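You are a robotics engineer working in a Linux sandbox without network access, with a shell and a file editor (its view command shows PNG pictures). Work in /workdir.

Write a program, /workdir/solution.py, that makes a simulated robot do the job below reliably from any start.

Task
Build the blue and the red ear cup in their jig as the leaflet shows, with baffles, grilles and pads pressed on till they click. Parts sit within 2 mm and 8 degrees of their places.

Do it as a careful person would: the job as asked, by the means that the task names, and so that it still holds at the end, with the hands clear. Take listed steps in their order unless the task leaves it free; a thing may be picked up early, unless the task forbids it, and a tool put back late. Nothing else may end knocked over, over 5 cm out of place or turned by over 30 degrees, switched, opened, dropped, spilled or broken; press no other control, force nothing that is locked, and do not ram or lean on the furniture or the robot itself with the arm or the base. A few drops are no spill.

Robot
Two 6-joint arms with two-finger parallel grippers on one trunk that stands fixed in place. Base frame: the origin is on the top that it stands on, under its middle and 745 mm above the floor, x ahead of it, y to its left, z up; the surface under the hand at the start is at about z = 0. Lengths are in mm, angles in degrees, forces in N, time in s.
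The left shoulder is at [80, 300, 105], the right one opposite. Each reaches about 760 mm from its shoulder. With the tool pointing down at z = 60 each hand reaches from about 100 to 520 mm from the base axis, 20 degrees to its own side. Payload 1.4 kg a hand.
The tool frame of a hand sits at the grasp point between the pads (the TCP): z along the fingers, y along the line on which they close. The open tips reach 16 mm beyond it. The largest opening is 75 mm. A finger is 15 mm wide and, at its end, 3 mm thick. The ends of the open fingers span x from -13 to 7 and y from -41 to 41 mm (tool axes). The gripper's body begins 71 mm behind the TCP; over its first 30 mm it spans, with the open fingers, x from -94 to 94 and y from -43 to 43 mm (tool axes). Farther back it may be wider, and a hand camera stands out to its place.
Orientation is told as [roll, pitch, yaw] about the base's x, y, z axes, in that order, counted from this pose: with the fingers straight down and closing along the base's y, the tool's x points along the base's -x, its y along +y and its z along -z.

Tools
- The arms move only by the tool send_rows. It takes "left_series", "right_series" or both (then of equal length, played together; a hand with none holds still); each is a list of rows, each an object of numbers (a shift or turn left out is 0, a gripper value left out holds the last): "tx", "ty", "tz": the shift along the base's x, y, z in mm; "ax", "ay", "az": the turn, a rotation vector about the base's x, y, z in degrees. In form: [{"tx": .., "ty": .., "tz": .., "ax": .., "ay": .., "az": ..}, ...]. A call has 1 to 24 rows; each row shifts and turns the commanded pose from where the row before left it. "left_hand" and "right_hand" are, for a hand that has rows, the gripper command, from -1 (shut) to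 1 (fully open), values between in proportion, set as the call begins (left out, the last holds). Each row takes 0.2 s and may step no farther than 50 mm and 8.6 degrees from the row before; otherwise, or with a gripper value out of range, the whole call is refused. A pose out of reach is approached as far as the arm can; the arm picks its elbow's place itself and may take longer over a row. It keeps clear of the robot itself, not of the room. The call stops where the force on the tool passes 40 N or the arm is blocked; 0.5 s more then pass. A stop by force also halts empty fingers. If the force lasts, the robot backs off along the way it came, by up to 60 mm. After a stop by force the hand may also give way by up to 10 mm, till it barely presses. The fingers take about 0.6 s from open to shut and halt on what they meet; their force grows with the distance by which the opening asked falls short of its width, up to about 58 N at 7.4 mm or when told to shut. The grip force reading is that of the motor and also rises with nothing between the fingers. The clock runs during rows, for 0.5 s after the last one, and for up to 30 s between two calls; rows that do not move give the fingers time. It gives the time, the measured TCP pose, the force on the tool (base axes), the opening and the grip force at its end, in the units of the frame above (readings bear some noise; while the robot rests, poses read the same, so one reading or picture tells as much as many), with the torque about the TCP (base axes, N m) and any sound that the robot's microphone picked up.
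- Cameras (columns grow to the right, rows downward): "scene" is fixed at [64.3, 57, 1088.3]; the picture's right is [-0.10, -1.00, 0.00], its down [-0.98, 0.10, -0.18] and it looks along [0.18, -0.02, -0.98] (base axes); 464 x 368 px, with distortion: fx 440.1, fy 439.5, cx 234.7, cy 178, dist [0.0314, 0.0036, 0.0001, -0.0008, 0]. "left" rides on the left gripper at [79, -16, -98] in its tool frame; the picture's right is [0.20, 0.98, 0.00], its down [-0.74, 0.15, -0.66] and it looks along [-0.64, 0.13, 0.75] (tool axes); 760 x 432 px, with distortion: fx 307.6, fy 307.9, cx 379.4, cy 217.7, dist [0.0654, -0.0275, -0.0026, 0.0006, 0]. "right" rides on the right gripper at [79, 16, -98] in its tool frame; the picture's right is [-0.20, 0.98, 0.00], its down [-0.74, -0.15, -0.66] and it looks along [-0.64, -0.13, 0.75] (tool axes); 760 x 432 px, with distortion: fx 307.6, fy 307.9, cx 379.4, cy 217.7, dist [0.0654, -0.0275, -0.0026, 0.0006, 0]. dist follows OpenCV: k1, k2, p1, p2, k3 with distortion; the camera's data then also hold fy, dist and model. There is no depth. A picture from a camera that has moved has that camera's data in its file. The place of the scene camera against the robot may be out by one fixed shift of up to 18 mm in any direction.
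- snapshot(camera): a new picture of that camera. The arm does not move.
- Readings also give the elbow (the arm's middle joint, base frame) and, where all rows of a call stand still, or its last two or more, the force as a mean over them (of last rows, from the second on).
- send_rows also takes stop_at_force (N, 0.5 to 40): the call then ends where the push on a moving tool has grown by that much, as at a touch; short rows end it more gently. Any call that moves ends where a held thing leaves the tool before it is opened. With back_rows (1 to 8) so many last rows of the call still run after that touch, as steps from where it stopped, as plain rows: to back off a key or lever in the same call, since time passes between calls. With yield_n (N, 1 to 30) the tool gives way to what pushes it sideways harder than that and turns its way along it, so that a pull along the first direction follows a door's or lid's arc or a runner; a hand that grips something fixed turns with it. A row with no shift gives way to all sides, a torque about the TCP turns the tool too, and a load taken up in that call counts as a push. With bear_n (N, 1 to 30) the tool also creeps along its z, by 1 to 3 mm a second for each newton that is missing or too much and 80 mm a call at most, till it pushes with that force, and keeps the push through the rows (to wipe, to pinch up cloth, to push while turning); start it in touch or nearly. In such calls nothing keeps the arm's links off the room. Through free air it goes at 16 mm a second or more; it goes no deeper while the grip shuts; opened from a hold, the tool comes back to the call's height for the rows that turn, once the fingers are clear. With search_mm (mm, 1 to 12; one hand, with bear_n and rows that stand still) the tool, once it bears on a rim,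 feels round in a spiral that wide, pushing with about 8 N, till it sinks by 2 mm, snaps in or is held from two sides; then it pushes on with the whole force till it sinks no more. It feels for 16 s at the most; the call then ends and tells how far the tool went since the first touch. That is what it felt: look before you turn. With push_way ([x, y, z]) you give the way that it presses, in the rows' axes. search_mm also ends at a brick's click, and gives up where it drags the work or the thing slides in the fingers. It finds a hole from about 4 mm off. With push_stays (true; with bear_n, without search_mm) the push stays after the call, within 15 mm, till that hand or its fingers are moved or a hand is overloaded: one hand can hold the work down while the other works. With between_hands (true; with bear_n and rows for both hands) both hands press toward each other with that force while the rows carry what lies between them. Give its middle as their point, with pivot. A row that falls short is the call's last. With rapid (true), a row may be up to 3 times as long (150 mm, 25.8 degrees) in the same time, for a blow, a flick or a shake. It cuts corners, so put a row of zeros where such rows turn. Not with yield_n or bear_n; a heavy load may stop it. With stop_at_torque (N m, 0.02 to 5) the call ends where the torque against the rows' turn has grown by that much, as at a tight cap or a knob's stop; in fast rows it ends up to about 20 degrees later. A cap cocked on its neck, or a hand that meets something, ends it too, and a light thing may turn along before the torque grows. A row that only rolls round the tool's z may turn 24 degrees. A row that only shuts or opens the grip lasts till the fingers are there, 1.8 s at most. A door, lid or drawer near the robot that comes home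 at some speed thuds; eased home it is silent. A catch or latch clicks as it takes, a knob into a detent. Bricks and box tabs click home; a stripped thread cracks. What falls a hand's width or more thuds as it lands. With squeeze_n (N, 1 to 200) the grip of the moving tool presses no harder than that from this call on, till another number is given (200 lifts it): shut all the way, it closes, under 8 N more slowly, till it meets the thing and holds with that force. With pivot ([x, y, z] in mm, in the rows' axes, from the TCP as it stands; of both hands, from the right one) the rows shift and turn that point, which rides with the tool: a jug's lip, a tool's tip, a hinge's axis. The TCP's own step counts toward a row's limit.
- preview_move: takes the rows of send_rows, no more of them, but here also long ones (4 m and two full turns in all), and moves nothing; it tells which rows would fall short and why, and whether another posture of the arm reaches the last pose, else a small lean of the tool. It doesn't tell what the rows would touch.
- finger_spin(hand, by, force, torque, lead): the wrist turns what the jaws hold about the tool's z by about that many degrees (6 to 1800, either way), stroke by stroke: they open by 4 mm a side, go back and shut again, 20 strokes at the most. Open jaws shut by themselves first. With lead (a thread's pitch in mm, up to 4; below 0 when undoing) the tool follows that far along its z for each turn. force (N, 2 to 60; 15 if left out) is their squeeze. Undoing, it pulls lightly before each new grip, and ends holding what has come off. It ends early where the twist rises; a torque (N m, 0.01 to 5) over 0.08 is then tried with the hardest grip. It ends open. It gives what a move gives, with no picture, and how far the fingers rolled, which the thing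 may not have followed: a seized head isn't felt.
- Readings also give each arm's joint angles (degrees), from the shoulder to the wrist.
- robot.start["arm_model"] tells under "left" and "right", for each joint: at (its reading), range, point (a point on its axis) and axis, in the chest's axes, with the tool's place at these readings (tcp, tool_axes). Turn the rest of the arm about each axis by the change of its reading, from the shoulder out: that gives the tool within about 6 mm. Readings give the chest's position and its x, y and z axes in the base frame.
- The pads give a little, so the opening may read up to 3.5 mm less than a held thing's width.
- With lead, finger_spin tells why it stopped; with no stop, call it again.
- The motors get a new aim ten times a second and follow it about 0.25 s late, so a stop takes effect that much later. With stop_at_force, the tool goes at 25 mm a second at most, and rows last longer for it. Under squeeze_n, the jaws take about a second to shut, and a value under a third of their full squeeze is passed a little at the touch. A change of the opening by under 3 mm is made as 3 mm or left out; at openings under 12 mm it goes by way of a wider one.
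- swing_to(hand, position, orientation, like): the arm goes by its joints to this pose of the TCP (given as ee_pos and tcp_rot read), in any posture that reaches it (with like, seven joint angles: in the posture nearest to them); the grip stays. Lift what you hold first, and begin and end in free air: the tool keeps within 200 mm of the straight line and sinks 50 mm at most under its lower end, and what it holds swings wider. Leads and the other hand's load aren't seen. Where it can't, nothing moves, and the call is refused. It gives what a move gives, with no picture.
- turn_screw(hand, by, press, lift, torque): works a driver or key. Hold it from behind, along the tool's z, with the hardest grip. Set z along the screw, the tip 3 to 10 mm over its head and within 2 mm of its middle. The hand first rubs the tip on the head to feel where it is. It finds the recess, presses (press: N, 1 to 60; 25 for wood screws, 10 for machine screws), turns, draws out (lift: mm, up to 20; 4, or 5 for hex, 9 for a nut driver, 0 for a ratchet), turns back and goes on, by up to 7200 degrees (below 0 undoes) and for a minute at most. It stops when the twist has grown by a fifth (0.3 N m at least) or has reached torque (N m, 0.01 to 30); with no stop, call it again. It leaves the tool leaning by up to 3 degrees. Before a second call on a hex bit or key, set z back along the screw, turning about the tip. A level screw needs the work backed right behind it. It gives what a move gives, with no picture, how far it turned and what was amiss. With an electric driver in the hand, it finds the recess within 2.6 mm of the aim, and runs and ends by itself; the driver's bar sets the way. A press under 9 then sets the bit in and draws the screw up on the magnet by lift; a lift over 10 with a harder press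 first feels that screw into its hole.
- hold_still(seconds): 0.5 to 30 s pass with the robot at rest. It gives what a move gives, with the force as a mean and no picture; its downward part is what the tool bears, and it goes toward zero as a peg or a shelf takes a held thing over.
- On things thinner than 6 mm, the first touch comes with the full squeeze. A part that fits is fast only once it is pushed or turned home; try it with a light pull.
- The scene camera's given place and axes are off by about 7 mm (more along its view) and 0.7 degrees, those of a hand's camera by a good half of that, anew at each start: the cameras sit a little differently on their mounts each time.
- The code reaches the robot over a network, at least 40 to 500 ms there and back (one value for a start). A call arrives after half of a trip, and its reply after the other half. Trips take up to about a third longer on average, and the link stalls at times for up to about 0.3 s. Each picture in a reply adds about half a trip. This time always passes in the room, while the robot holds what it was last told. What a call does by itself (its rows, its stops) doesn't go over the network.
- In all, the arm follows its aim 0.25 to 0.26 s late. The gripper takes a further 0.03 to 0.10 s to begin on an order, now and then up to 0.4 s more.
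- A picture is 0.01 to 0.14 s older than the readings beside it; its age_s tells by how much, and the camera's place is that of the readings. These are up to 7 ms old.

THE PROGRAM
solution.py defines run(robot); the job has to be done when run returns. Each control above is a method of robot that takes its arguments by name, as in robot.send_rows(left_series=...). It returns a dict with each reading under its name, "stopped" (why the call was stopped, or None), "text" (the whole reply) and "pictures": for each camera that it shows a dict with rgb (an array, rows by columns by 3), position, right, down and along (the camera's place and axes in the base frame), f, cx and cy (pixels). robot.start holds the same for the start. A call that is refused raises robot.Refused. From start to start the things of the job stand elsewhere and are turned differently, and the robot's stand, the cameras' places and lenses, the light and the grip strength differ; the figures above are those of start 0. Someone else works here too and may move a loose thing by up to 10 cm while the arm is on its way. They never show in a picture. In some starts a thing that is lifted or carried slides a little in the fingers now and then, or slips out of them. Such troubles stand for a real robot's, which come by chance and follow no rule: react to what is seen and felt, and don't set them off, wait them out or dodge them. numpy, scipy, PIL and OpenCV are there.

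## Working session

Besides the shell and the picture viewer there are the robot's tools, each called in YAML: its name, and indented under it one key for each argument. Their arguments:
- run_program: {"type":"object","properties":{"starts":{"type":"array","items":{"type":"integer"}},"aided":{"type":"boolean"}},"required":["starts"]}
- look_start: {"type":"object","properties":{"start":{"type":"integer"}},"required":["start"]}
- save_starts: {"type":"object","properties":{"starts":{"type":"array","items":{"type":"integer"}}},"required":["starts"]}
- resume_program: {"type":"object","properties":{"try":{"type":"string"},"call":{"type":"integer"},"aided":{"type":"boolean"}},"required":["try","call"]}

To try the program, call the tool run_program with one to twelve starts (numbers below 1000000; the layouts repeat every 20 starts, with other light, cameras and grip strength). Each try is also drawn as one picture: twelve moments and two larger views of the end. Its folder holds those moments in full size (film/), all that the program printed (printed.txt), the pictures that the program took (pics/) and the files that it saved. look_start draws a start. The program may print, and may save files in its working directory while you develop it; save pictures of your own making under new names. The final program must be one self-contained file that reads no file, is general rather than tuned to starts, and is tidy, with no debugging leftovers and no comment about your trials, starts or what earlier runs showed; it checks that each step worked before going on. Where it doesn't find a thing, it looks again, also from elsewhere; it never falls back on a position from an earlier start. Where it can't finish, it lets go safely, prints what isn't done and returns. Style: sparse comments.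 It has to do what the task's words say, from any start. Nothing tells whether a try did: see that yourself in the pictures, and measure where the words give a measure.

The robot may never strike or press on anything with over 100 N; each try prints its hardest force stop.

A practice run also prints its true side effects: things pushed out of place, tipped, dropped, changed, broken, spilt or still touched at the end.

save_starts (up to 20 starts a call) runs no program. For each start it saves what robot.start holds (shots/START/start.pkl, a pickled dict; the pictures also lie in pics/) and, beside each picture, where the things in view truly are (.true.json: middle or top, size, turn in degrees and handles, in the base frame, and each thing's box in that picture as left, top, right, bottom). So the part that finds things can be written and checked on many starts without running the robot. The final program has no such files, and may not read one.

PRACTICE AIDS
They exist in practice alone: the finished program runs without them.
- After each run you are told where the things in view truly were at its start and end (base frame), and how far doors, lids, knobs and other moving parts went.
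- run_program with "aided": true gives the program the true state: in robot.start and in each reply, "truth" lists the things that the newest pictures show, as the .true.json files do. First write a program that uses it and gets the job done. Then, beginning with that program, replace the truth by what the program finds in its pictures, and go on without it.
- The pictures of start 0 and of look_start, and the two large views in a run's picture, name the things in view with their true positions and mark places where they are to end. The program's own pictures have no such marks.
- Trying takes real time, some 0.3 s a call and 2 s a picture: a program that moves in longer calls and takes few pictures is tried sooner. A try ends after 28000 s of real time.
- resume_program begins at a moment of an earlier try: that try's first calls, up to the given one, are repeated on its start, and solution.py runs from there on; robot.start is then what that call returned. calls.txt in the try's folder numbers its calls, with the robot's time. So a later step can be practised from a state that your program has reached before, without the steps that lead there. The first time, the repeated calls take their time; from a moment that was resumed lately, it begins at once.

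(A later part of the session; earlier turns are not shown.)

```bash
cd /workdir; cat src/i_handle.py
```

```text
# ---------------------------------------------------------------- taking and putting

# To feel the rim that guides a part: how far aside the part is set on it, and where on that side its edge touches.
FEELERS = {"lens": (4.0, 4.8), "board": (5.5, 1.5), "driver": (4.0, 10.0)}
# Where to try, in steps along and across the view, till a part drops in.
TRIES = [(0, 0), (0, 0), (-1, 0), (1, 0), (0, 0), (0, 1), (0, -1), (-2, 0), (2, 0), (0, 0), (-1, 1), (1, -1), (1, 1), (-1, -1)]
HOVER = 2.2
# Parts that are let go just over their places, aimed so far along the view: held, they would shove the cup and turn the board in it.
DROPS = {"baffle": 0.2, "grille": 0.2, "pad": 0.5}
# Ways in which a part may have moved in the fingers: degrees about the grip, and millimetres toward the tips.
SLIPS = [(0, 0), (0, 4), (-12, 0), (12, 0), (-25, 0), (25, 0), (0, 8)]
# The opening of the fingers for pressing on a part.
PRESS_GAPS = {"shell": 50.5, "lens": 9, "board": 3, "baffle": 36, "driver": 26, "grille": 26, "pad": 41}
CLICKING = ("baffle", "grille", "pad")


def lose(bench, part):
    """Forgets a part that is not where it was believed to be; gives the trouble to raise."""
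    if part in bench.parts:
        bench.parts.remove(part)
        bench.lost.append(part)
    return Trouble("a %s is not where it was" % part.kind)


def beside(bench, part):
    return [p for p in bench.parts if p is not part and np.linalg.norm((p.middle - part.middle)[:2]) < 85]


def sight(bench, picture, part, reaches, leeway, least=0.35):
    """Fits a part afresh to one picture; False if it is not seen there."""
    before = part.pose
    part.fit([picture], reaches, leeway, beside(bench, part), slack=0.01)
    trace("sight", part, picture, step_between(before, part.pose))  # DEV
    if part.agreement < least:
        part.pose = before
    return part.agreement >= least


def best_sight(bench, picture, part, guesses):
    """Fits a part from several (favour, pose, reaches, leeway); keeps the best fit and tells how good it is."""
    fits = []
    for favour, part.pose, reaches, leeway in guesses:
        sight(bench, picture, part, reaches, leeway, 0)
        fits.append((part.agreement + favour, part.agreement, part.pose))
    score, part.agreement, part.pose = max(fits, key=lambda fit: fit[0])
    return score


def gripping(arm):
    return arm.held is not None and abs(arm.gap - arm.width + 1.5) < 4.5


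def sight_held(bench, arm, picture, afresh=True):
    """Measures how the part sits in the fingers, afresh or only if it has slid; True if it has."""
    part = arm.held
    believed = part.pose = picture.tool @ arm.in_hand
    if not gripping(arm):
        raise Trouble("a %s has slipped" % part.kind)
    middle = part.middle
    sight(bench, picture, part, (2, 1, 0.7), [1, 1, 0.8, 0.7, 0.7, 2], 0.25)
    fits = [(max(part.agreement, 0.3) + 0.13, part.pose)]
    for swing, slide in SLIPS if part.agreement < 0.5 else SLIPS[:1]:
        part.pose = picture.tool @ frame(turn(Y * swing), (TIP + slide) * Z) @ shifted(arm.in_hand, -TIP * Z)
        sight(bench, picture, part, (5, 3, 2, 1, 0.7), [3, 3, 3, 6, 6, 6], 0)
        fits.append((part.agreement - abs(swing) / 400 - slide / 80, part.pose))
    part.pose = max(fits, key=lambda f: f[0])[1]
    slid = (np.linalg.norm(np.cross(part.middle - middle, unit(middle - picture.pose[:3, 3]))) > 0.6
            or np.linalg.norm(step_between(believed, part.pose)[3:]) > 2.5)
    trace("slid" if slid else "held", step_between(arm.in_hand, inverse(picture.tool) @ part.pose).round(1), np.round([f[0] for f in fits], 2))  # DEV
    if afresh or slid:
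        arm.in_hand = inverse(picture.tool) @ part.pose
    part.pose = picture.tool @ arm.in_hand
    return slid


def in_cup(bench, colour, kind):
    return next((p for p in bench.parts if p.cup == colour and p.kind == kind), None)


def seat_of(bench, colour, kind):
    return bench.jig @ frame(p=(0, NEST_Y[colour], SEATS[kind]))


def look_at_cup(bench, arm, colour, afresh=True):
    """A picture, with the arm's pose made to agree with the jig and the cup in it."""
    picture, shell = arm.look(), in_cup(bench, colour, "shell")

    def agree(change):
        arm.local = change @ arm.local
        picture.update()
        if arm.held:
            arm.held.pose = picture.tool @ arm.in_hand

    agree(np.eye(4))
    if afresh or not shell:
        near = [p for p in bench.parts if np.linalg.norm(p.middle - bench.jig[:3, 3]) < 150]
        seen, _, count, share = fit_jig(picture, bench.jig, (13, 9, 6, 4, 2, 2), [4, 4, 3, 0.7, 0.7, 0.7],
                                        lambda points: np.any([p.hides(picture, points) for p in near], 0))
        trace("anchor", count, round(share, 2), step_between(bench.jig, seen).round(2))  # DEV
        if count >= 40 and share > 0.4:
            agree(bench.jig @ inverse(seen))
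    if shell:
        seat = shell.pose
        if sight(bench, picture, shell, (2, 1, 0.7), [1, 1, 0.6 if afresh else 0.15] + [0.05] * 3, 0.3):
            agree(frame(p=(seat - shell.pose)[:3, 3]))
        shell.pose = seat
    return picture


def come_down(arm, target, across, along):
    """Lowers the hand to a pose without going beyond it; False if it does not get there."""
    for _ in range(2):
        arm.move(shifted(target, 3 * Z), pace=8, rest=1, care=1)
        worst = arm.settle(target, across=across, along=along)
        if worst < 2.7:
            break
    return worst < 5


def as_gripped(part, in_hand):
    """How a part comes to lie between the pads as they shut on it."""
    middle = frame(p=Z * (GRIPS[part.kind][1] + 2))
    held = in_hand @ middle
    R = held[:3, :3]
    if part.kind == "board":
        wall = R[:, np.argmax(np.abs(R[1, :2]))]
        R = turn_onto(wall, Y * np.sign(wall[1])) @ R
    else:
        R = turn_onto(R[:, 2], R[:, 2] * [1, 0, 1]) @ R
    return frame(R, held[:3, 3] * [1, 0, 1]) @ inverse(middle)


def take(bench, part, move):
    arm, hold = move.arm, move.hold
    bench.park(bench.other(arm))
    tool = part.pose @ hold.tool
    bench.failed.append((part.kind, arm, tool))
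    if not any(bench.go(arm, shifted(tool, way_out(tool) * up), move.opening) for up in (40, 32, 24)):
        raise Trouble("there is no clear way to a " + part.kind)
    picture = arm.look()
    if not sight(bench, picture, part, (4, 3, 2, 1), [5, 5, 1.5, 3, 3, 8], 0.35 if part.sought or part.kind == "grille" else 0.55):
        raise lose(bench, part)
    for other in beside(bench, part):
        if not other.cup:
            sight(bench, picture, other, (3, 2, 1), [4, 4, 1.5, 2, 2, 5], 0.5)
    tool = part.pose @ hold.tool
    arm.move(shifted(tool, way_out(tool) * (part.shape.height - GRIPS[part.kind][1] + 4.5)), pace=10, rest=2, care=1)
    picture, believed = arm.look(), part.pose
    ray = part.middle - picture.pose[:3, 3]
    guesses = [(-0.03 * abs(up), shifted(believed, up * ray / ray[2]), (2, 1, 0.7), [2, 2, 1, 2, 2, 3]) for up in (0, 3, -3)]
    if best_sight(bench, picture, part, guesses) < 0.35:
        part.pose = believed
    if part.agreement < 0.15:
        raise lose(bench, part)
    if not come_down(arm, part.pose @ hold.tool, *((1.2, 0.9) if part.kind in ("shell", "pad") else (0.8, 0.5))):
        raise Trouble("the fingers do not get down to a " + part.kind)
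    trace("miss", step_between(part.pose @ hold.tool @ frame(p=TIP * Z), arm.pose @ frame(p=TIP * Z)).round(1))  # DEV
    before, arm.held, arm.width = arm.pose, part, hold.width
    arm.in_hand = as_gripped(part, inverse(before) @ part.pose)
    arm.fingers(0, squeeze_n=GRIPS[part.kind][2], rest=7)
    trace("gripped", part.kind, hold.width, arm.gap)  # DEV
    if gripping(arm) and np.linalg.norm((arm.pose - before)[:2, 3]) < 3.5:
        arm.move(shifted(arm.pose, 22 * Z), pace=8, rest=2)
    if (arm.pose - before)[2, 3] < 10:
        arm.held = None
        arm.fingers(move.opening, rest=4)
        raise Trouble("the fingers caught on something by a " + part.kind)
    sight_held(bench, arm, arm.look())
    bench.failed.pop()
    part.checked = False


def let_go(arm, up):
    """Stops leaning on the held part, opens and rises; opens wider if the fingers catch."""
    arm.send([arm.ease()] * 2)
    arm.held.pose = arm.pose @ arm.in_hand
    arm.held, low = None, arm.pose[2, 3]
    for wider in (LET_GO, 2 * LET_GO):
        if arm.pose[2, 3] < low + up / 3:
            arm.fingers(arm.width + wider, rest=4)
            arm.move(shifted(arm.pose, up * Z), pace=6, rest=2)


def carry(bench, arm, goal, heights=(28, 18)):
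    """Takes the held part to over a pose; False if there is no clear way."""
    return any(bench.go(arm, shifted(goal, up * Z) @ inverse(arm.in_hand)) for up in heights)


def set_down(bench, arm, goal):
    """Sets the held part down on the mat."""
    part = arm.held
    sight_held(bench, arm, arm.look())
    tool = inverse(arm.in_hand)
    come_down(arm, shifted(goal, (3 - lowest_of(goal, part, tool, arm.width)) * Z) @ tool, 2.0, 1.0)
    arm.sink(10)
    let_go(arm, 35)
    if part.tilt < 12:
        part.pose = frame(turn_onto(part.pose[:3, 2], Z) @ part.pose[:3, :3], part.pose[:3, 3] * [1, 1, 0])
    if 12 < part.tilt < 172 or not sight(bench, arm.look(), part, (5, 3, 2, 1), [4, 4, 2, 8, 8, 8], 0.55):
        lose(bench, part)


def off_seat(bench, picture, part, colour):
    """How far the part is from its seat, across the line of sight: sideways and upward."""
    miss = part.pose[:3, 3] - seat_of(bench, colour, part.kind)[:3, 3] + (part.pose[:3, 2] - Z) * part.shape.height
    ray = unit(part.middle - picture.pose[:3, 3])
    sideways = unit(np.cross(ray, Z))
    upward = np.cross(sideways, ray)
    return np.array([miss @ sideways, miss @ upward / upward[2]])


def rests_well(bench, picture, part, colour):
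    sideways, upward = off_seat(bench, picture, part, colour)
    askew = angle_between(np.abs(part.pose[:3, 0] @ bench.jig[:3, :3]) * [1, 1, 0], Y) if part.kind == "board" else 0
    trace("rests", part.kind, (part.pose - seat_of(bench, colour, part.kind))[:3, 3].round(2), round(part.tilt, 1), round(sideways, 2), round(upward, 2), round(askew, 1))  # DEV
    return abs(sideways) < 1.6 and -2.5 < upward < MOUTHS[part.kind][2] + 0.6 and part.tilt < 3 + 45 / part.shape.radius and askew < 4


class Insertion:
    """Sets the held part, turned as R, into its place in the cup."""

    def __init__(self, bench, arm, colour, R):
        self.bench, self.arm, self.colour, self.part = bench, arm, colour, arm.held
        self.seat = frame(R, seat_of(bench, colour, self.part.kind)[:3, 3])
        self.mouth, self.engaged, _ = MOUTHS[self.part.kind]
        self.clear = max(self.mouth, SHAPES["shell"].height - SEATS[self.part.kind] if self.part.kind != "shell" else 0)
        self.ray, self.felt = None, False

    def tool(self, shift):
        return shifted(self.seat, shift) @ inverse(self.arm.in_hand)

    @property
    def height(self):
        return (self.arm.pose @ self.arm.in_hand - self.seat)[2, 3]

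    @property
    def ahead(self):
        return unit(self.ray * [1, 1, 0])

    def look(self, afresh=False):
        picture = look_at_cup(self.bench, self.arm, self.colour, afresh)
        if sight_held(self.bench, self.arm, picture, afresh):
            self.felt = False
        self.ray = unit(self.part.middle - picture.pose[:3, 3])
        return picture

    def hover(self, shift, across):
        target = self.tool(shift)
        if np.linalg.norm((target - self.arm.pose)[:3, 3]) > 3.5:
            self.arm.move(shifted(target, Z), pace=5, rest=1, care=1)
        self.arm.settle(target, self.arm.in_hand[:3, 3], across, 1.0, 1.2, 0.8 if self.part.kind == "board" else 3)

    def lift(self):
        self.arm.move(shifted(self.arm.pose, (self.mouth + HOVER - self.height) * Z), pace=3, rest=2)

    def check_hold(self):
        tool = self.tool((self.engaged + 1) * Z)
        if hand_cost(self.bench, tool, self.arm.width + LET_GO - 2, self.part) + lean_cost(tool) == np.inf:
            raise Trouble("a %s sits badly in the fingers" % self.part.kind)

    def approach(self):
        if not carry(self.bench, self.arm, self.seat, (self.clear + 22, self.clear + 14)):
            raise Trouble("there is no clear way to the %s cup" % self.colour)
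        self.look(True)
        self.check_hold()
        self.hover((self.clear + 5) * Z, 1.0)
        self.look(True)

    def feel(self):
        """Rests the part on the rim, whose height tells how far from the camera it is."""
        arm, (aside, radius) = self.arm, FEELERS[self.part.kind]
        side = min((way * unit(np.cross(self.ray, Z)) for way in (1, -1)),
                   key=lambda side: hand_cost(self.bench, self.tool(aside * side + self.mouth * Z), arm.width, self.part))
        self.hover(aside * side + (self.mouth + HOVER + 1) * Z, 0.8)
        arm.sink(HOVER + 7)
        self.look()
        edge = ring(1) @ self.part.pose[:3, :3].T
        above = self.height + np.min(radius * edge[edge @ side > 0.3, 2]) - self.mouth
        trace("felt", round(above, 2), round(self.part.tilt, 1), (self.part.pose - self.seat)[:3, 3].round(1), self.ray.round(2))  # DEV
        if abs(above) < 4.5 and (self.part.pose - self.seat)[:3, 3] @ side > 0.6 * aside:
            arm.in_hand = shifted(arm.in_hand, -above / self.ray[2] * self.ray @ arm.pose[:3, :3])
            self.felt = True
        self.lift()

    def line_up(self, offset, way):
        """Hovers where the part will meet the mouth at this offset, if it comes down this way."""
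        for attempt in range(7):
            self.hover(offset + self.mouth * Z - HOVER * way, 0.3)
            self.look()
            miss = (self.part.pose - self.seat)[:3, 3] + way * (self.height - self.mouth) - self.mouth * Z - offset
            trace("aim", offset.round(1), miss.round(2), round(self.height, 2), round(self.part.tilt, 1))  # DEV
            if np.linalg.norm(miss) < 0.4 + 0.06 * attempt and self.part.tilt < 2.5 + 0.5 * attempt:
                break

    def run(self):
        """Lets go of the part once it has dropped past the rim."""
        kind = self.part.kind
        self.approach()
        if kind in DROPS:
            self.line_up(DROPS[kind] * self.ahead, -Z)
            return let_go(self.arm, self.clear + 16)
        for count, (along, across) in enumerate(TRIES):
            if kind in FEELERS and (not self.felt or count % 5 == 4):
                self.feel()
            self.line_up(0.6 * (along * self.ahead + across * np.cross(Z, self.ahead)), self.arm.drift(self.seat[:3, 3] + self.mouth * Z))
            if kind == "driver":
                self.arm.sink(self.height - self.engaged + 0.3, step=1.1)
            else:
                self.arm.sink(self.height + 4)
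            self.look()
            trace("sunk", self.part.kind, count, (self.part.pose - self.seat)[:3, 3].round(2), round(self.part.tilt, 1))  # DEV
            if self.height < self.engaged and np.linalg.norm((self.part.pose - self.seat)[:2, 3]) < 3:
                return let_go(self.arm, self.clear + 16)
            self.lift()
            self.check_hold()
        raise Trouble("a %s does not go into the %s cup" % (kind, self.colour))


def hand_over(bench, arm, colour, wanted):
    """Takes the empty hand over a cup, its fingers down and turned about as wanted; False if it can't."""
    place = seat_of(bench, colour, "shell")[:3, 3] + 68 * Z
    options = [(abs((heading - wanted + 90) % 180 - 90) / 15, frame(hand_axes(heading, 4), place))
               for _, heading in headings(arm, place)]
    tool = cheapest(options, lambda tool: posture_cost(bench, arm, tool, 0), lambda tool: robot_cost(bench, arm, tool))[1]
    return tool is not None and bench.go(arm, tool)


def seated(bench, arm, part, colour, votes):
    """Whether a part rests on its seat, by the votes of what was felt and of up to three views."""
    seat, made_out = seat_of(bench, colour, part.kind)[:3, 3], part.clicked
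    for view in range(3):
        if view and not hand_over(bench, arm, colour, arm.heading + 55):
            continue
        picture = look_at_cup(bench, arm, colour)
        believed, level = part.pose, frame(turn_onto(part.pose[:3, 2], Z) @ part.pose[:3, :3], seat)
        guesses = [(0, pose, (4, 2, 1, 0.7), [2, 2, 2, 6, 6, 6]) for pose in (shifted(level, 2 * Z), believed)]
        if best_sight(bench, picture, part, [(0.1, level, (1.5, 1, 0.7), [0.6, 0.6, 1, 0.7, 0.7, 4])] + guesses) > 0.45:
            made_out = True
            votes += 1 if rests_well(bench, picture, part, colour) else -1
        else:
            part.pose = believed
        if abs(votes) > 1:
            break
    if not made_out:
        raise lose(bench, part)
    return votes > 0


def press(bench, arm, part, colour, forces):
    """Presses on a part in the cup with growing force, till it clicks."""
    seat = seat_of(bench, colour, part.kind)
    R = hand_axes(arm.heading)
    tool = frame(R, np.r_[seat[:2, 3], part.pose[2, 3] + part.shape.height] - TIP * R[:, 2])
    arm.move(shifted(tool, max((arm.pose - tool)[2, 3], 8) * Z), pace=8, gap=PRESS_GAPS[part.kind], rest=2)
    before = arm.snaps
    come_down(arm, shifted(tool, (2.5 + part.tilt / 4) * Z), 0.8, 1.3)
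    arm.sink(9)
    for force in forces:
        if arm.snaps > before or arm.force[2] > 36 or arm.bear(force):
            break
        trace("press", force, step_between(tool @ frame(p=TIP * Z), arm.pose @ frame(p=TIP * Z)).round(1), arm.force)  # DEV
    part.clicked |= arm.snaps > before and part.kind in CLICKING
    arm.bear(0, rows=3)
    arm.move(shifted(tool, 25 * Z), pace=8, rest=2)


def near_seat(bench, part, colour):
    miss = (part.pose - seat_of(bench, colour, part.kind))[:3, 3]
    return np.hypot(*miss[:2]) < 3 and abs(miss[2]) < 6 and part.tilt < 15


def send_home(bench, arm, part, colour, dropped_in):
    """Sees to it that a part that lies in the cup is home, and notes it."""
    seat, part.checked = seat_of(bench, colour, part.kind)[:3, 3], True
    home = seated(bench, arm, part, colour, int(dropped_in))

    def press_from(heading, forces):
        if heading is not None and hand_over(bench, arm, colour, heading):
            look_at_cup(bench, arm, colour)
        press(bench, arm, part, colour, forces)

    for forces in ((2, 4), (4, 8, 12)):
        if not home and near_seat(bench, part, colour):
            # One finger is to meet the high side first.
            press_from(np.degrees(np.arctan2(part.pose[1, 2], part.pose[0, 2])) + 90 if part.tilt > 2 else None, forces)
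            home = seated(bench, arm, part, colour, 0)
    if home and part.kind in CLICKING:
        for heading in (None, arm.heading + 70):
            if not part.clicked:
                press_from(heading, range(5, 41, 5))
        home = part.clicked and seated(bench, arm, part, colour, 2)
    if not home:
        part.pose = shifted(part.pose, max(seat[2] + 1 - part.pose[2, 3], 0) * Z)
        raise Trouble("a %s does not sit well in the %s cup" % (part.kind, colour))
    part.cup, part.pose = colour, frame(turn_onto(part.pose[:3, 2], Z) @ part.pose[:3, :3], seat)
    if part.kind == "baffle":
        in_cup(bench, colour, "shell").shape = CLOSED_CUP
        bench.covered += [p for p in bench.parts if p.cup == colour and p.kind != "shell"]
        bench.parts = [p for p in bench.parts if p not in bench.covered]
```

```bash
cd /workdir; cat src/j_main.py src/g_survey.py
```

```text
# ---------------------------------------------------------------- the job

def needed(bench):
    """The (kind, colour) pairs of the parts that are not known yet."""
    wanted = [(kind, colour if kind in ("shell", "baffle") else None) for kind in SEATS for colour in NEST_Y]
    for part in bench.parts + bench.covered:
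        wanted.remove((part.kind, part.colour))
    return wanted


def take_stock(bench, pictures, middle=None):
    """Looks for the unknown parts in these pictures, about a place or on the whole top."""
    half = np.array([150, 150]) if middle is not None else np.array([335, TABLE_HALF])
    middle = middle[:2] if middle is not None else np.array([385, bench.jig[1, 3]])
    found = find_parts(needed(bench), pictures, bench.ground, bench.parts, middle - half, middle + half)
    for part in found:
        bench.ground.account_for(part)
        part.sought = pictures is not bench.pictures
        trace("found", part.kind, part.colour, part.middle.round(1), round(part.tilt), round(part.agreement, 2))  # DEV
    bench.parts += found


def look_about(bench, arm, place):
    """Pictures of a place from several sides."""
    out = place - arm.foot
    distance, bearing = np.hypot(*out[:2]), np.degrees(np.arctan2(out[1], out[0])) * arm.sign
    lean = float(np.clip((distance - 330) / 9, 0, 25))
    taken = []
    for twist, height in ((0, 150), (60, 130), (-60, 130)):
        if bench.visit(arm, np.clip(distance, 200, 400), bearing, height, twist * (1 - lean / 40), lean, gap=0):
            taken.append(arm.look())
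    return taken


def look_again(bench):
    pictures = []
    for arm in bench.arms:
        bench.park(bench.other(arm))
        pictures += look_round(bench, arm)
    take_stock(bench, pictures)


def look_in_cup(bench, arm, lost, colour):
    seat = seat_of(bench, colour, lost.kind)[:3, 3]
    views = [look_at_cup(bench, arm, colour) for _ in range(3) if hand_over(bench, arm, colour, arm.heading + 55)]
    fits = [fit_at(lost.kind, lost.colour, place, views, lambda part: part.lowest - seat[2], bench.parts)
            for place in [seat, *(seat + ring(11, 0, 5))]]
    part = max(filter(None, fits), key=lambda p: p.agreement, default=None)
    trace("in cup", part and (part.kind, part.agreement, part.middle.round(1), part.tilt))  # DEV
    if part and part.agreement > 0.55:
        part.sought, part.clicked = True, lost.clicked
        bench.parts.append(part)


def search(bench, kind, colour):
    """Looks for lost parts: where they were last seen, in a cup there, and all over the top."""
    while bench.lost:
        part = bench.lost.pop()
        arm = nearest_arm(bench, part.middle)
        bench.park(bench.other(arm))
        take_stock(bench, look_about(bench, arm, part.middle), part.middle)
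        for cup in NEST_Y:
            if (part.kind, part.colour) in needed(bench) and np.linalg.norm((part.pose - seat_of(bench, cup, kind))[:2, 3]) < 50:
                look_in_cup(bench, arm, part, cup)
        if (part.kind, part.colour) in needed(bench):
            look_again(bench)
    if not loose(bench, kind, colour):
        look_again(bench)
    if not loose(bench, kind, colour):
        raise Trouble("no %s was found for the %s cup" % (kind, colour))


def loose(bench, kind, colour):
    """The loose parts that would do: first one that lies in the cup, then those on its side."""
    return sorted((p for p in bench.parts if p.kind == kind and p.colour in (None, colour) and not p.cup),
                  key=lambda p: (not near_seat(bench, p, colour), -p.middle[1] * NEST_Y[colour]))


def nearest_arm(bench, place):
    return min(bench.arms, key=lambda arm: arm.distance_to(place))


def plan_aside(bench, part, taker=None):
    """The best move of a part to a free place from which the taker can get it."""
    spots = {arm: free_spots(bench, part, [arm, taker or arm]) for arm in bench.arms}
    return plan_move(bench, part, lambda arm, hold: spot_poses(arm, part, hold, spots[arm], part.tilt + 4))


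def move_aside(bench, part, move):
    trace("plan aside", part.kind, part.middle.round(), move and (move.arm.side, move.hold.azimuth, move.hold.lean, move.goal[:3, 3].round()))  # DEV
    if move is None:
        raise lose(bench, part)
    take(bench, part, move)
    part.shunts += 1
    if not carry(bench, move.arm, move.goal):
        raise Trouble("there is no clear way to a free place")
    set_down(bench, move.arm, move.goal)


def free_hand(bench, arm):
    """Puts down what the hand still holds: on a free place, or else where it is."""
    part, hold = arm.held, Hold(arm.held.kind, 0, 0)
    hold.tool, hold.width = inverse(arm.in_hand), arm.width
    hold.lean = np.degrees(np.arctan2(-hold.tool[2, 0], -hold.tool[2, 2]))
    poses = spot_poses(arm, part, hold, free_spots(bench, part, [arm]), 181)
    for _ in range(3):
        goal = way_down(bench, arm, part, hold, poses)[1]
        if goal is not None and carry(bench, arm, goal):
            return set_down(bench, arm, goal)
        poses = [(cost, pose) for cost, pose in poses if pose is not goal]
    arm.sink(120)
    let_go(arm, 35)


def advance(bench, kind, colour):
    """Makes one move toward having this kind of part in the cup."""
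    trace("step", bench, kind, colour)  # DEV
    search(bench, kind, colour)
    seat, part = seat_of(bench, colour, kind), loose(bench, kind, colour)[0]
    arm = nearest_arm(bench, seat[:3, 3])
    for other in bench.parts:
        if not other.cup and other is not part and np.linalg.norm((other.middle - seat[:3, 3])[:2]) < NEST_ROOM + other.shape.radius:
            return move_aside(bench, other, plan_aside(bench, other)[1])
    if near_seat(bench, part, colour) and (part.clicked or not part.checked):
        bench.park(bench.other(arm))
        if hand_over(bench, arm, colour, arm.heading):
            return send_home(bench, arm, part, colour, False)
    cost, move = plan_move(bench, part, lambda arm, hold: seat_poses(arm, part, hold, seat))
    trace("plan", kind, colour, part.middle.round(), round(cost, 1), move and (move.arm.side, move.hold.azimuth, move.hold.lean))  # DEV
    if cost > 6:
        cost_aside, aside = plan_aside(bench, part, arm)
        if cost_aside + 4 + 5 * part.shunts < cost:
            return move_aside(bench, part, aside)
    if move is None:
        other = min((p for p in beside(bench, part) if not p.cup), default=part, key=lambda p: np.linalg.norm(p.middle - part.middle))
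        return move_aside(bench, other, None if other is part else plan_aside(bench, other)[1])
    take(bench, part, move)
    snaps = move.arm.snaps
    bench.failed.append((kind, move.arm, move.goal @ move.hold.tool))
    Insertion(bench, move.arm, colour, move.goal[:3, :3]).run()
    part.clicked = kind in CLICKING and move.arm.snaps > snaps
    if move.arm.distance_to(seat[:3, 3]) < 420:
        send_home(bench, move.arm, part, colour, True)
    else:
        bench.park(move.arm)


def clear_hands(bench):
    """Takes the hands up and empties them."""
    for arm in bench.arms:
        if arm.held:
            arm.held.pose = arm.pose @ arm.in_hand
            arm.fingers(0, rest=5)
            if arm.gap < 1.5:
                lose(bench, arm.held)
                arm.held = None
            elif not gripping(arm):
                arm.width = arm.gap + 1.5
        if arm.pose[2, 3] < 70:
            arm.move(shifted(arm.pose, (75 - arm.pose[2, 3]) * Z), pace=8, rest=2)
        if arm.held:
            free_hand(bench, arm)


def survey(bench):
    for arm in bench.arms:
        if arm.pose[0, 3] > 330:
            arm.move(shifted(arm.pose, [-130, 0, 35]))
    for arm in bench.arms:
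        if not arm.calibrated:
            bench.park(bench.other(arm))
            get_bearings(bench, arm)
            bench.pictures += look_round(bench, arm)
            arm.calibrated = True
    bench.ground = Ground(bench.jig, bench.pictures)
    take_stock(bench, bench.pictures)
    if needed(bench):
        look_again(bench)


def persist(bench, attempts, step, done):
    """Repeats a step till its aim is reached, clearing the hands after each mishap."""
    troubled = False
    for _ in range(attempts):
        if done():
            break
        try:
            if troubled:
                clear_hands(bench)
            troubled = False
            step()
        except (Trouble, bench.robot.Refused) as trouble:
            print("Trying again:", trouble)
            trace("TROUBLE", trouble)  # DEV
            troubled = True
    return done()


def withdraw(bench):
    clear_hands(bench)
    for arm in bench.arms:
        bench.park(arm)


def run(robot):
    bench = Bench(robot)
    trace("bench", bench)  # DEV
    steps = [(kind, colour) for kind in SEATS for colour in NEST_Y]
    if persist(bench, 3, lambda: survey(bench), lambda: bool(bench.parts)):
        while steps and persist(bench, 14, lambda: advance(bench, *steps[0]),
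                                lambda: steps[0] in [(p.kind, p.cup) for p in bench.parts + bench.covered]):
            steps.pop(0)
    persist(bench, 3, lambda: withdraw(bench), lambda: all(arm.parked is arm.angles and not arm.held for arm in bench.arms))
    print("Not done: " + ", ".join("%s %s" % step[::-1] for step in steps) if steps else "Both cups are built.")
# ---------------------------------------------------------------- getting about

AROUND = unit(np.array([[x, y, z] for x in (-1, 0, 1) for y in (-1, 0, 1) for z in (-1, 0, 1) if x or y or z], float))
FINGER_SKIN = np.array([[x, y, z] for z in (16, 13, 9, 4, -3, -11.5, -20, -30, -43)
                        for x in np.linspace(-6.5 - 0.874 * (16 - z), 6, 5)
                        for y in (0, np.interp(-z, [-16, 11.5, 43], [2.8, 7.6, 20.6]))])
HAND_SKIN = np.vstack([[[x, y, z] for x in (-94, -70, -46, -23, 0) for y in (-44, -22, 0, 22, 44) for z in (-71, -100)],
                       ring(44, -130, 12) - 44 * X, [79, 0, -104] + AROUND * [28, 44, 28]])


def finger_skin(gap):
    return np.vstack([finger_points(FINGER_SKIN, gap, side) for side in (1, -1)])


def hand_skin(gap):
    return np.vstack([HAND_SKIN, [[x, side * (gap / 2 + 27), -72] for x in (-94, -70, -46, -23, 4) for side in (1, -1)]])


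def arm_skin(arm, angles):
    """Points on the wrist and the links."""
    pivots = arm.chain(angles)[2]
    balls = [(pivots[5], 42), (pivots[4], 55), (pivots[3], 50), (pivots[2], 50)]
    balls += [(pivots[2] + t * (pivots[3] - pivots[2]), 40) for t in (0.25, 0.5, 0.75)]
    return np.vstack([middle + radius * AROUND for middle, radius in balls])


class Bench:
    """The two arms, what is known about the things before them, and ways that keep clear of them."""

    def __init__(self, robot):
        self.robot = robot
        self.arms = [Arm(robot, side) for side in ("left", "right")]
        self.jig = None
        self.ground = Ground(frame(p=(245, 0, JIG_TOP)), doubt=135)
        self.pictures, self.parts, self.covered, self.lost, self.failed = [], [], [], [], []

    def other(self, arm):
        return self.arms[1 - self.arms.index(arm)]

    def room_at(self, points, leave_out=()):
        """The least distance of these points from the parts."""
        room = 12.0
        low, high = points.min(0) - 45, points.max(0) + 45
        for part in self.parts:
            if part not in leave_out and np.all(part.pose[:3, 3] > low) and np.all(part.pose[:3, 3] < high):
                room = min(room, part.shape.distance(apply(inverse(part.pose), points)).min())
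        return room

    def bulk_clears(self, points, leave_out=(), narrowly=False):
        heights = self.ground.at(self.ground.snug if narrowly else self.ground.padded, points)
        return np.all(points[:, 2] > heights + 8) and self.room_at(points, leave_out) > 6

    def posture_clears(self, arm, angles, gap, room):
        tool, held = arm.pose_at(angles), [arm.held] if arm.held else []
        bulk = np.vstack([apply(tool, hand_skin(gap)), arm_skin(arm, angles)])
        tips = [finger_skin(gap)] + [apply(arm.in_hand, part.shape.rims[::3, :3]) for part in held]
        other = self.other(arm)
        near = np.linalg.norm(bulk[:, None] - apply(other.pose, [[0, 0, -20], [-40, 0, -100], [70, 0, -100], [-70, 0, -170]]), axis=-1)
        tips = apply(tool, np.vstack(tips))
        return (near.min() > 80 and self.bulk_clears(bulk, held) and self.room_at(tips, held) > room
                and np.all(tips[:, 2] > np.maximum(self.ground.at(self.ground.padded, tips) + room, 3 * room)))

    def raised(self, arm, angles, by):
        """A posture about so much higher, and drawn in a little."""
        start = arm.pose_at(angles)
        return arm.nearest(shifted(start, by * (Z - 0.15 * unit((start[:3, 3] - arm.foot) * [1, 1, 0]))), angles)

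    def route(self, arm, angles, gap):
        """The lowest way by the joints to a posture that keeps clear of everything, or None."""
        heights = [arm.chain(a)[0][2, 3] for a in (arm.angles, angles)]
        lowest = max(70, min(heights))
        for level in [lowest] + [z for z in (85, 100, 120, 150, 200) if z > lowest + 8]:
            ends = [self.raised(arm, a, level - z) if level > z + 3 else a for a, z in zip((arm.angles, angles), heights)]
            across = arm.sweep(*ends)
            fine = ends[0] + np.linspace(0, 1, 2 * len(across) + 1)[1:-1, None] * (ends[1] - ends[0])
            if all(self.posture_clears(arm, a, gap, 11) for a in fine):
                path = (arm.sweep(arm.angles, ends[0]) if ends[0] is not arm.angles else []) + across
                path += arm.sweep(ends[1], angles) if ends[1] is not angles else []
                if arm.allowed(arm.aims_for(path)[0]):
                    return path
        return None

    def reach(self, arm, target, like=None):
        """Joint angles for a pose and their distance from the joints' ends."""
        if like is None:
            out = target[:3, 3] - arm.foot
            bearing = np.degrees(np.arctan2(out[1], out[0]))
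            twist = (np.degrees(np.arctan2(-target[0, 1], target[1, 1])) - bearing + 180) % 360 - 180
            if abs(twist) > 135 or np.hypot(*out[:2]) > 680:
                return arm.angles, -99.0
            like = np.array([bearing * arm.axes[0, 2], 35, 85, 55, 90, twist * np.sign(arm.axes[5, 2])])
        return arm.solve(target, like)

    def go(self, arm, target, gap=None):
        """Takes the hand to a pose over the top; False if there is no clear way."""
        if any(each.unsure for each in self.arms):
            for each in self.arms:
                each.regain()
        arm.local = np.eye(4)
        angles, margin = self.reach(arm, target)
        widest, path = max(arm.gap, gap or 0), None
        if margin > 1.5 and self.posture_clears(arm, angles, widest, 0):
            arm.widen(widest)
            path = self.route(arm, angles, widest)
        if path:
            arm.run(path, gap=gap, rest=2)
        trace("go", arm.side, target[:3, 3].round(), margin, path and len(path))  # DEV
        return bool(path)

    def visit(self, arm, distance, bearing, height, twist, lean, gap=None):
        """Goes to a place given from the arm's foot, or as near to it as there is room."""
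        for back in range(4):
            inward = max(bearing, 0) * back / 3
            way = turn(Z * (bearing - inward) * arm.sign)
            target = frame(way @ turn(-Y * (lean + 4 * back)) @ hand_axes(min(twist + inward, 90) * arm.sign),
                           arm.foot + way @ [max(distance - 18 * back, 190), 0, height])
            if self.go(arm, target, gap):
                return True
        return False

    def park(self, arm):
        if arm.parked is not arm.angles and self.visit(arm, *PARKING):
            arm.parked = arm.angles


# Places to look from, for the left arm: distance and bearing from its foot, height, the hand's turn, its lean.
OVERVIEW = [(300, -25, 185, -10, 10), (250, -50, 175, 0, 6), (290, -35, 170, -35, 6), (330, -15, 165, -50, 8)]
ROUND = [(260, -40, 150, -85, 0), (200, -65, 150, -10, 0), (190, -25, 150, 0, 0), (190, 15, 150, 0, 0),
         (200, 55, 150, 0, 0), (270, 40, 150, 75, 0), (330, 30, 165, 0, 8), (350, 0, 165, 0, 10),
         (350, -25, 165, 20, 10), (350, -45, 165, 25, 10), (300, 5, 150, -80, 0), (300, -10, 150, 80, 0)]
PARKING = (210, 35, 140, 0, 0)
# Views of the jig for the calibration: the hand's offset along its heading, height, turn and lean.
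JIG_VIEWS = [(30, 110, 0, 0), (40, 130, 50, 4), (-20, 90, 10, 22), (40, 130, -50, 4), (30, 150, -15, 18), (10, 85, 80, 0)]


def view_jig(bench, picture, rough):
    """Measures the jig in a picture, for the calibration."""
    if rough:
        score, guess = spot_jig(picture)
        if score < 0.015:
            return None
        pose, information, count, share = fit_jig(picture, guess, (12, 8, 5, 3, 2, 2), [20, 20, 20, 5, 5, 5])
    else:
        pose, information, count, share = fit_jig(picture, bench.jig, (8, 5, 3, 2, 2), [5, 5, 5, 1.5, 1.5, 1.5])
    trace("jig", picture.arm.side, rough and round(score, 3), count, round(share, 2), pose[:3, 3].round(1), turn_of(pose[:3, :3]).round(1))  # DEV
    if count < 90 or share < 0.45:
        return None
    picture.jig_view = (inverse(picture.pose) @ pose, information)
    return pose


def get_bearings(bench, arm):
    """Finds the fingers and the jig with this arm's camera and calibrates the arm."""
    taken = [arm.look() for station in OVERVIEW if bench.visit(arm, *station, gap=FULL_GAP)]
    find_camera_mount(arm, taken)
    for picture in taken:
        picture.update()
    found = [view_jig(bench, picture, True) for picture in taken]
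    for station in ROUND[:3] + ROUND[7:]:
        if all(pose is None for pose in found) and bench.visit(arm, *station, gap=0):
            taken.append(arm.look())
            found.append(view_jig(bench, taken[-1], True))
    found = [pose for pose in found if pose is not None]
    if not found:
        raise Trouble("the jig was not found")
    if bench.jig is None:
        bench.jig = frame(turn(Z * turn_of(found[0][:3, :3])[2]), np.r_[found[0][:2, 3], JIG_TOP])
    bench.pictures += taken
    bench.jig = calibrate(bench.arms, bench.pictures, bench.jig)
    bench.ground = Ground(bench.jig, doubt=10)
    out = bench.jig[:3, 3] - arm.foot
    bearing = np.degrees(np.arctan2(out[1], out[0])) * arm.sign
    for ahead, height, twist, lean in JIG_VIEWS:
        place = out + turn(Z * (bearing + twist) * arm.sign) @ (ahead * X)
        if bench.visit(arm, min(np.hypot(*place[:2]), 400), np.degrees(np.arctan2(place[1], place[0])) * arm.sign,
                       height, twist, lean, gap=0):
            picture = arm.look()
            bench.pictures.append(picture)
            if view_jig(bench, picture, False) is None:
                view_jig(bench, picture, True)
            bench.jig = calibrate(bench.arms, bench.pictures, bench.jig)
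    balance_colours(arm, [p for p in bench.pictures if p.arm is arm and p.jig_view is not None], bench.jig)


def look_round(bench, arm):
    taken = [arm.look() for station in ROUND if bench.visit(arm, *station, gap=0)]
    bench.park(arm)
    return taken
```

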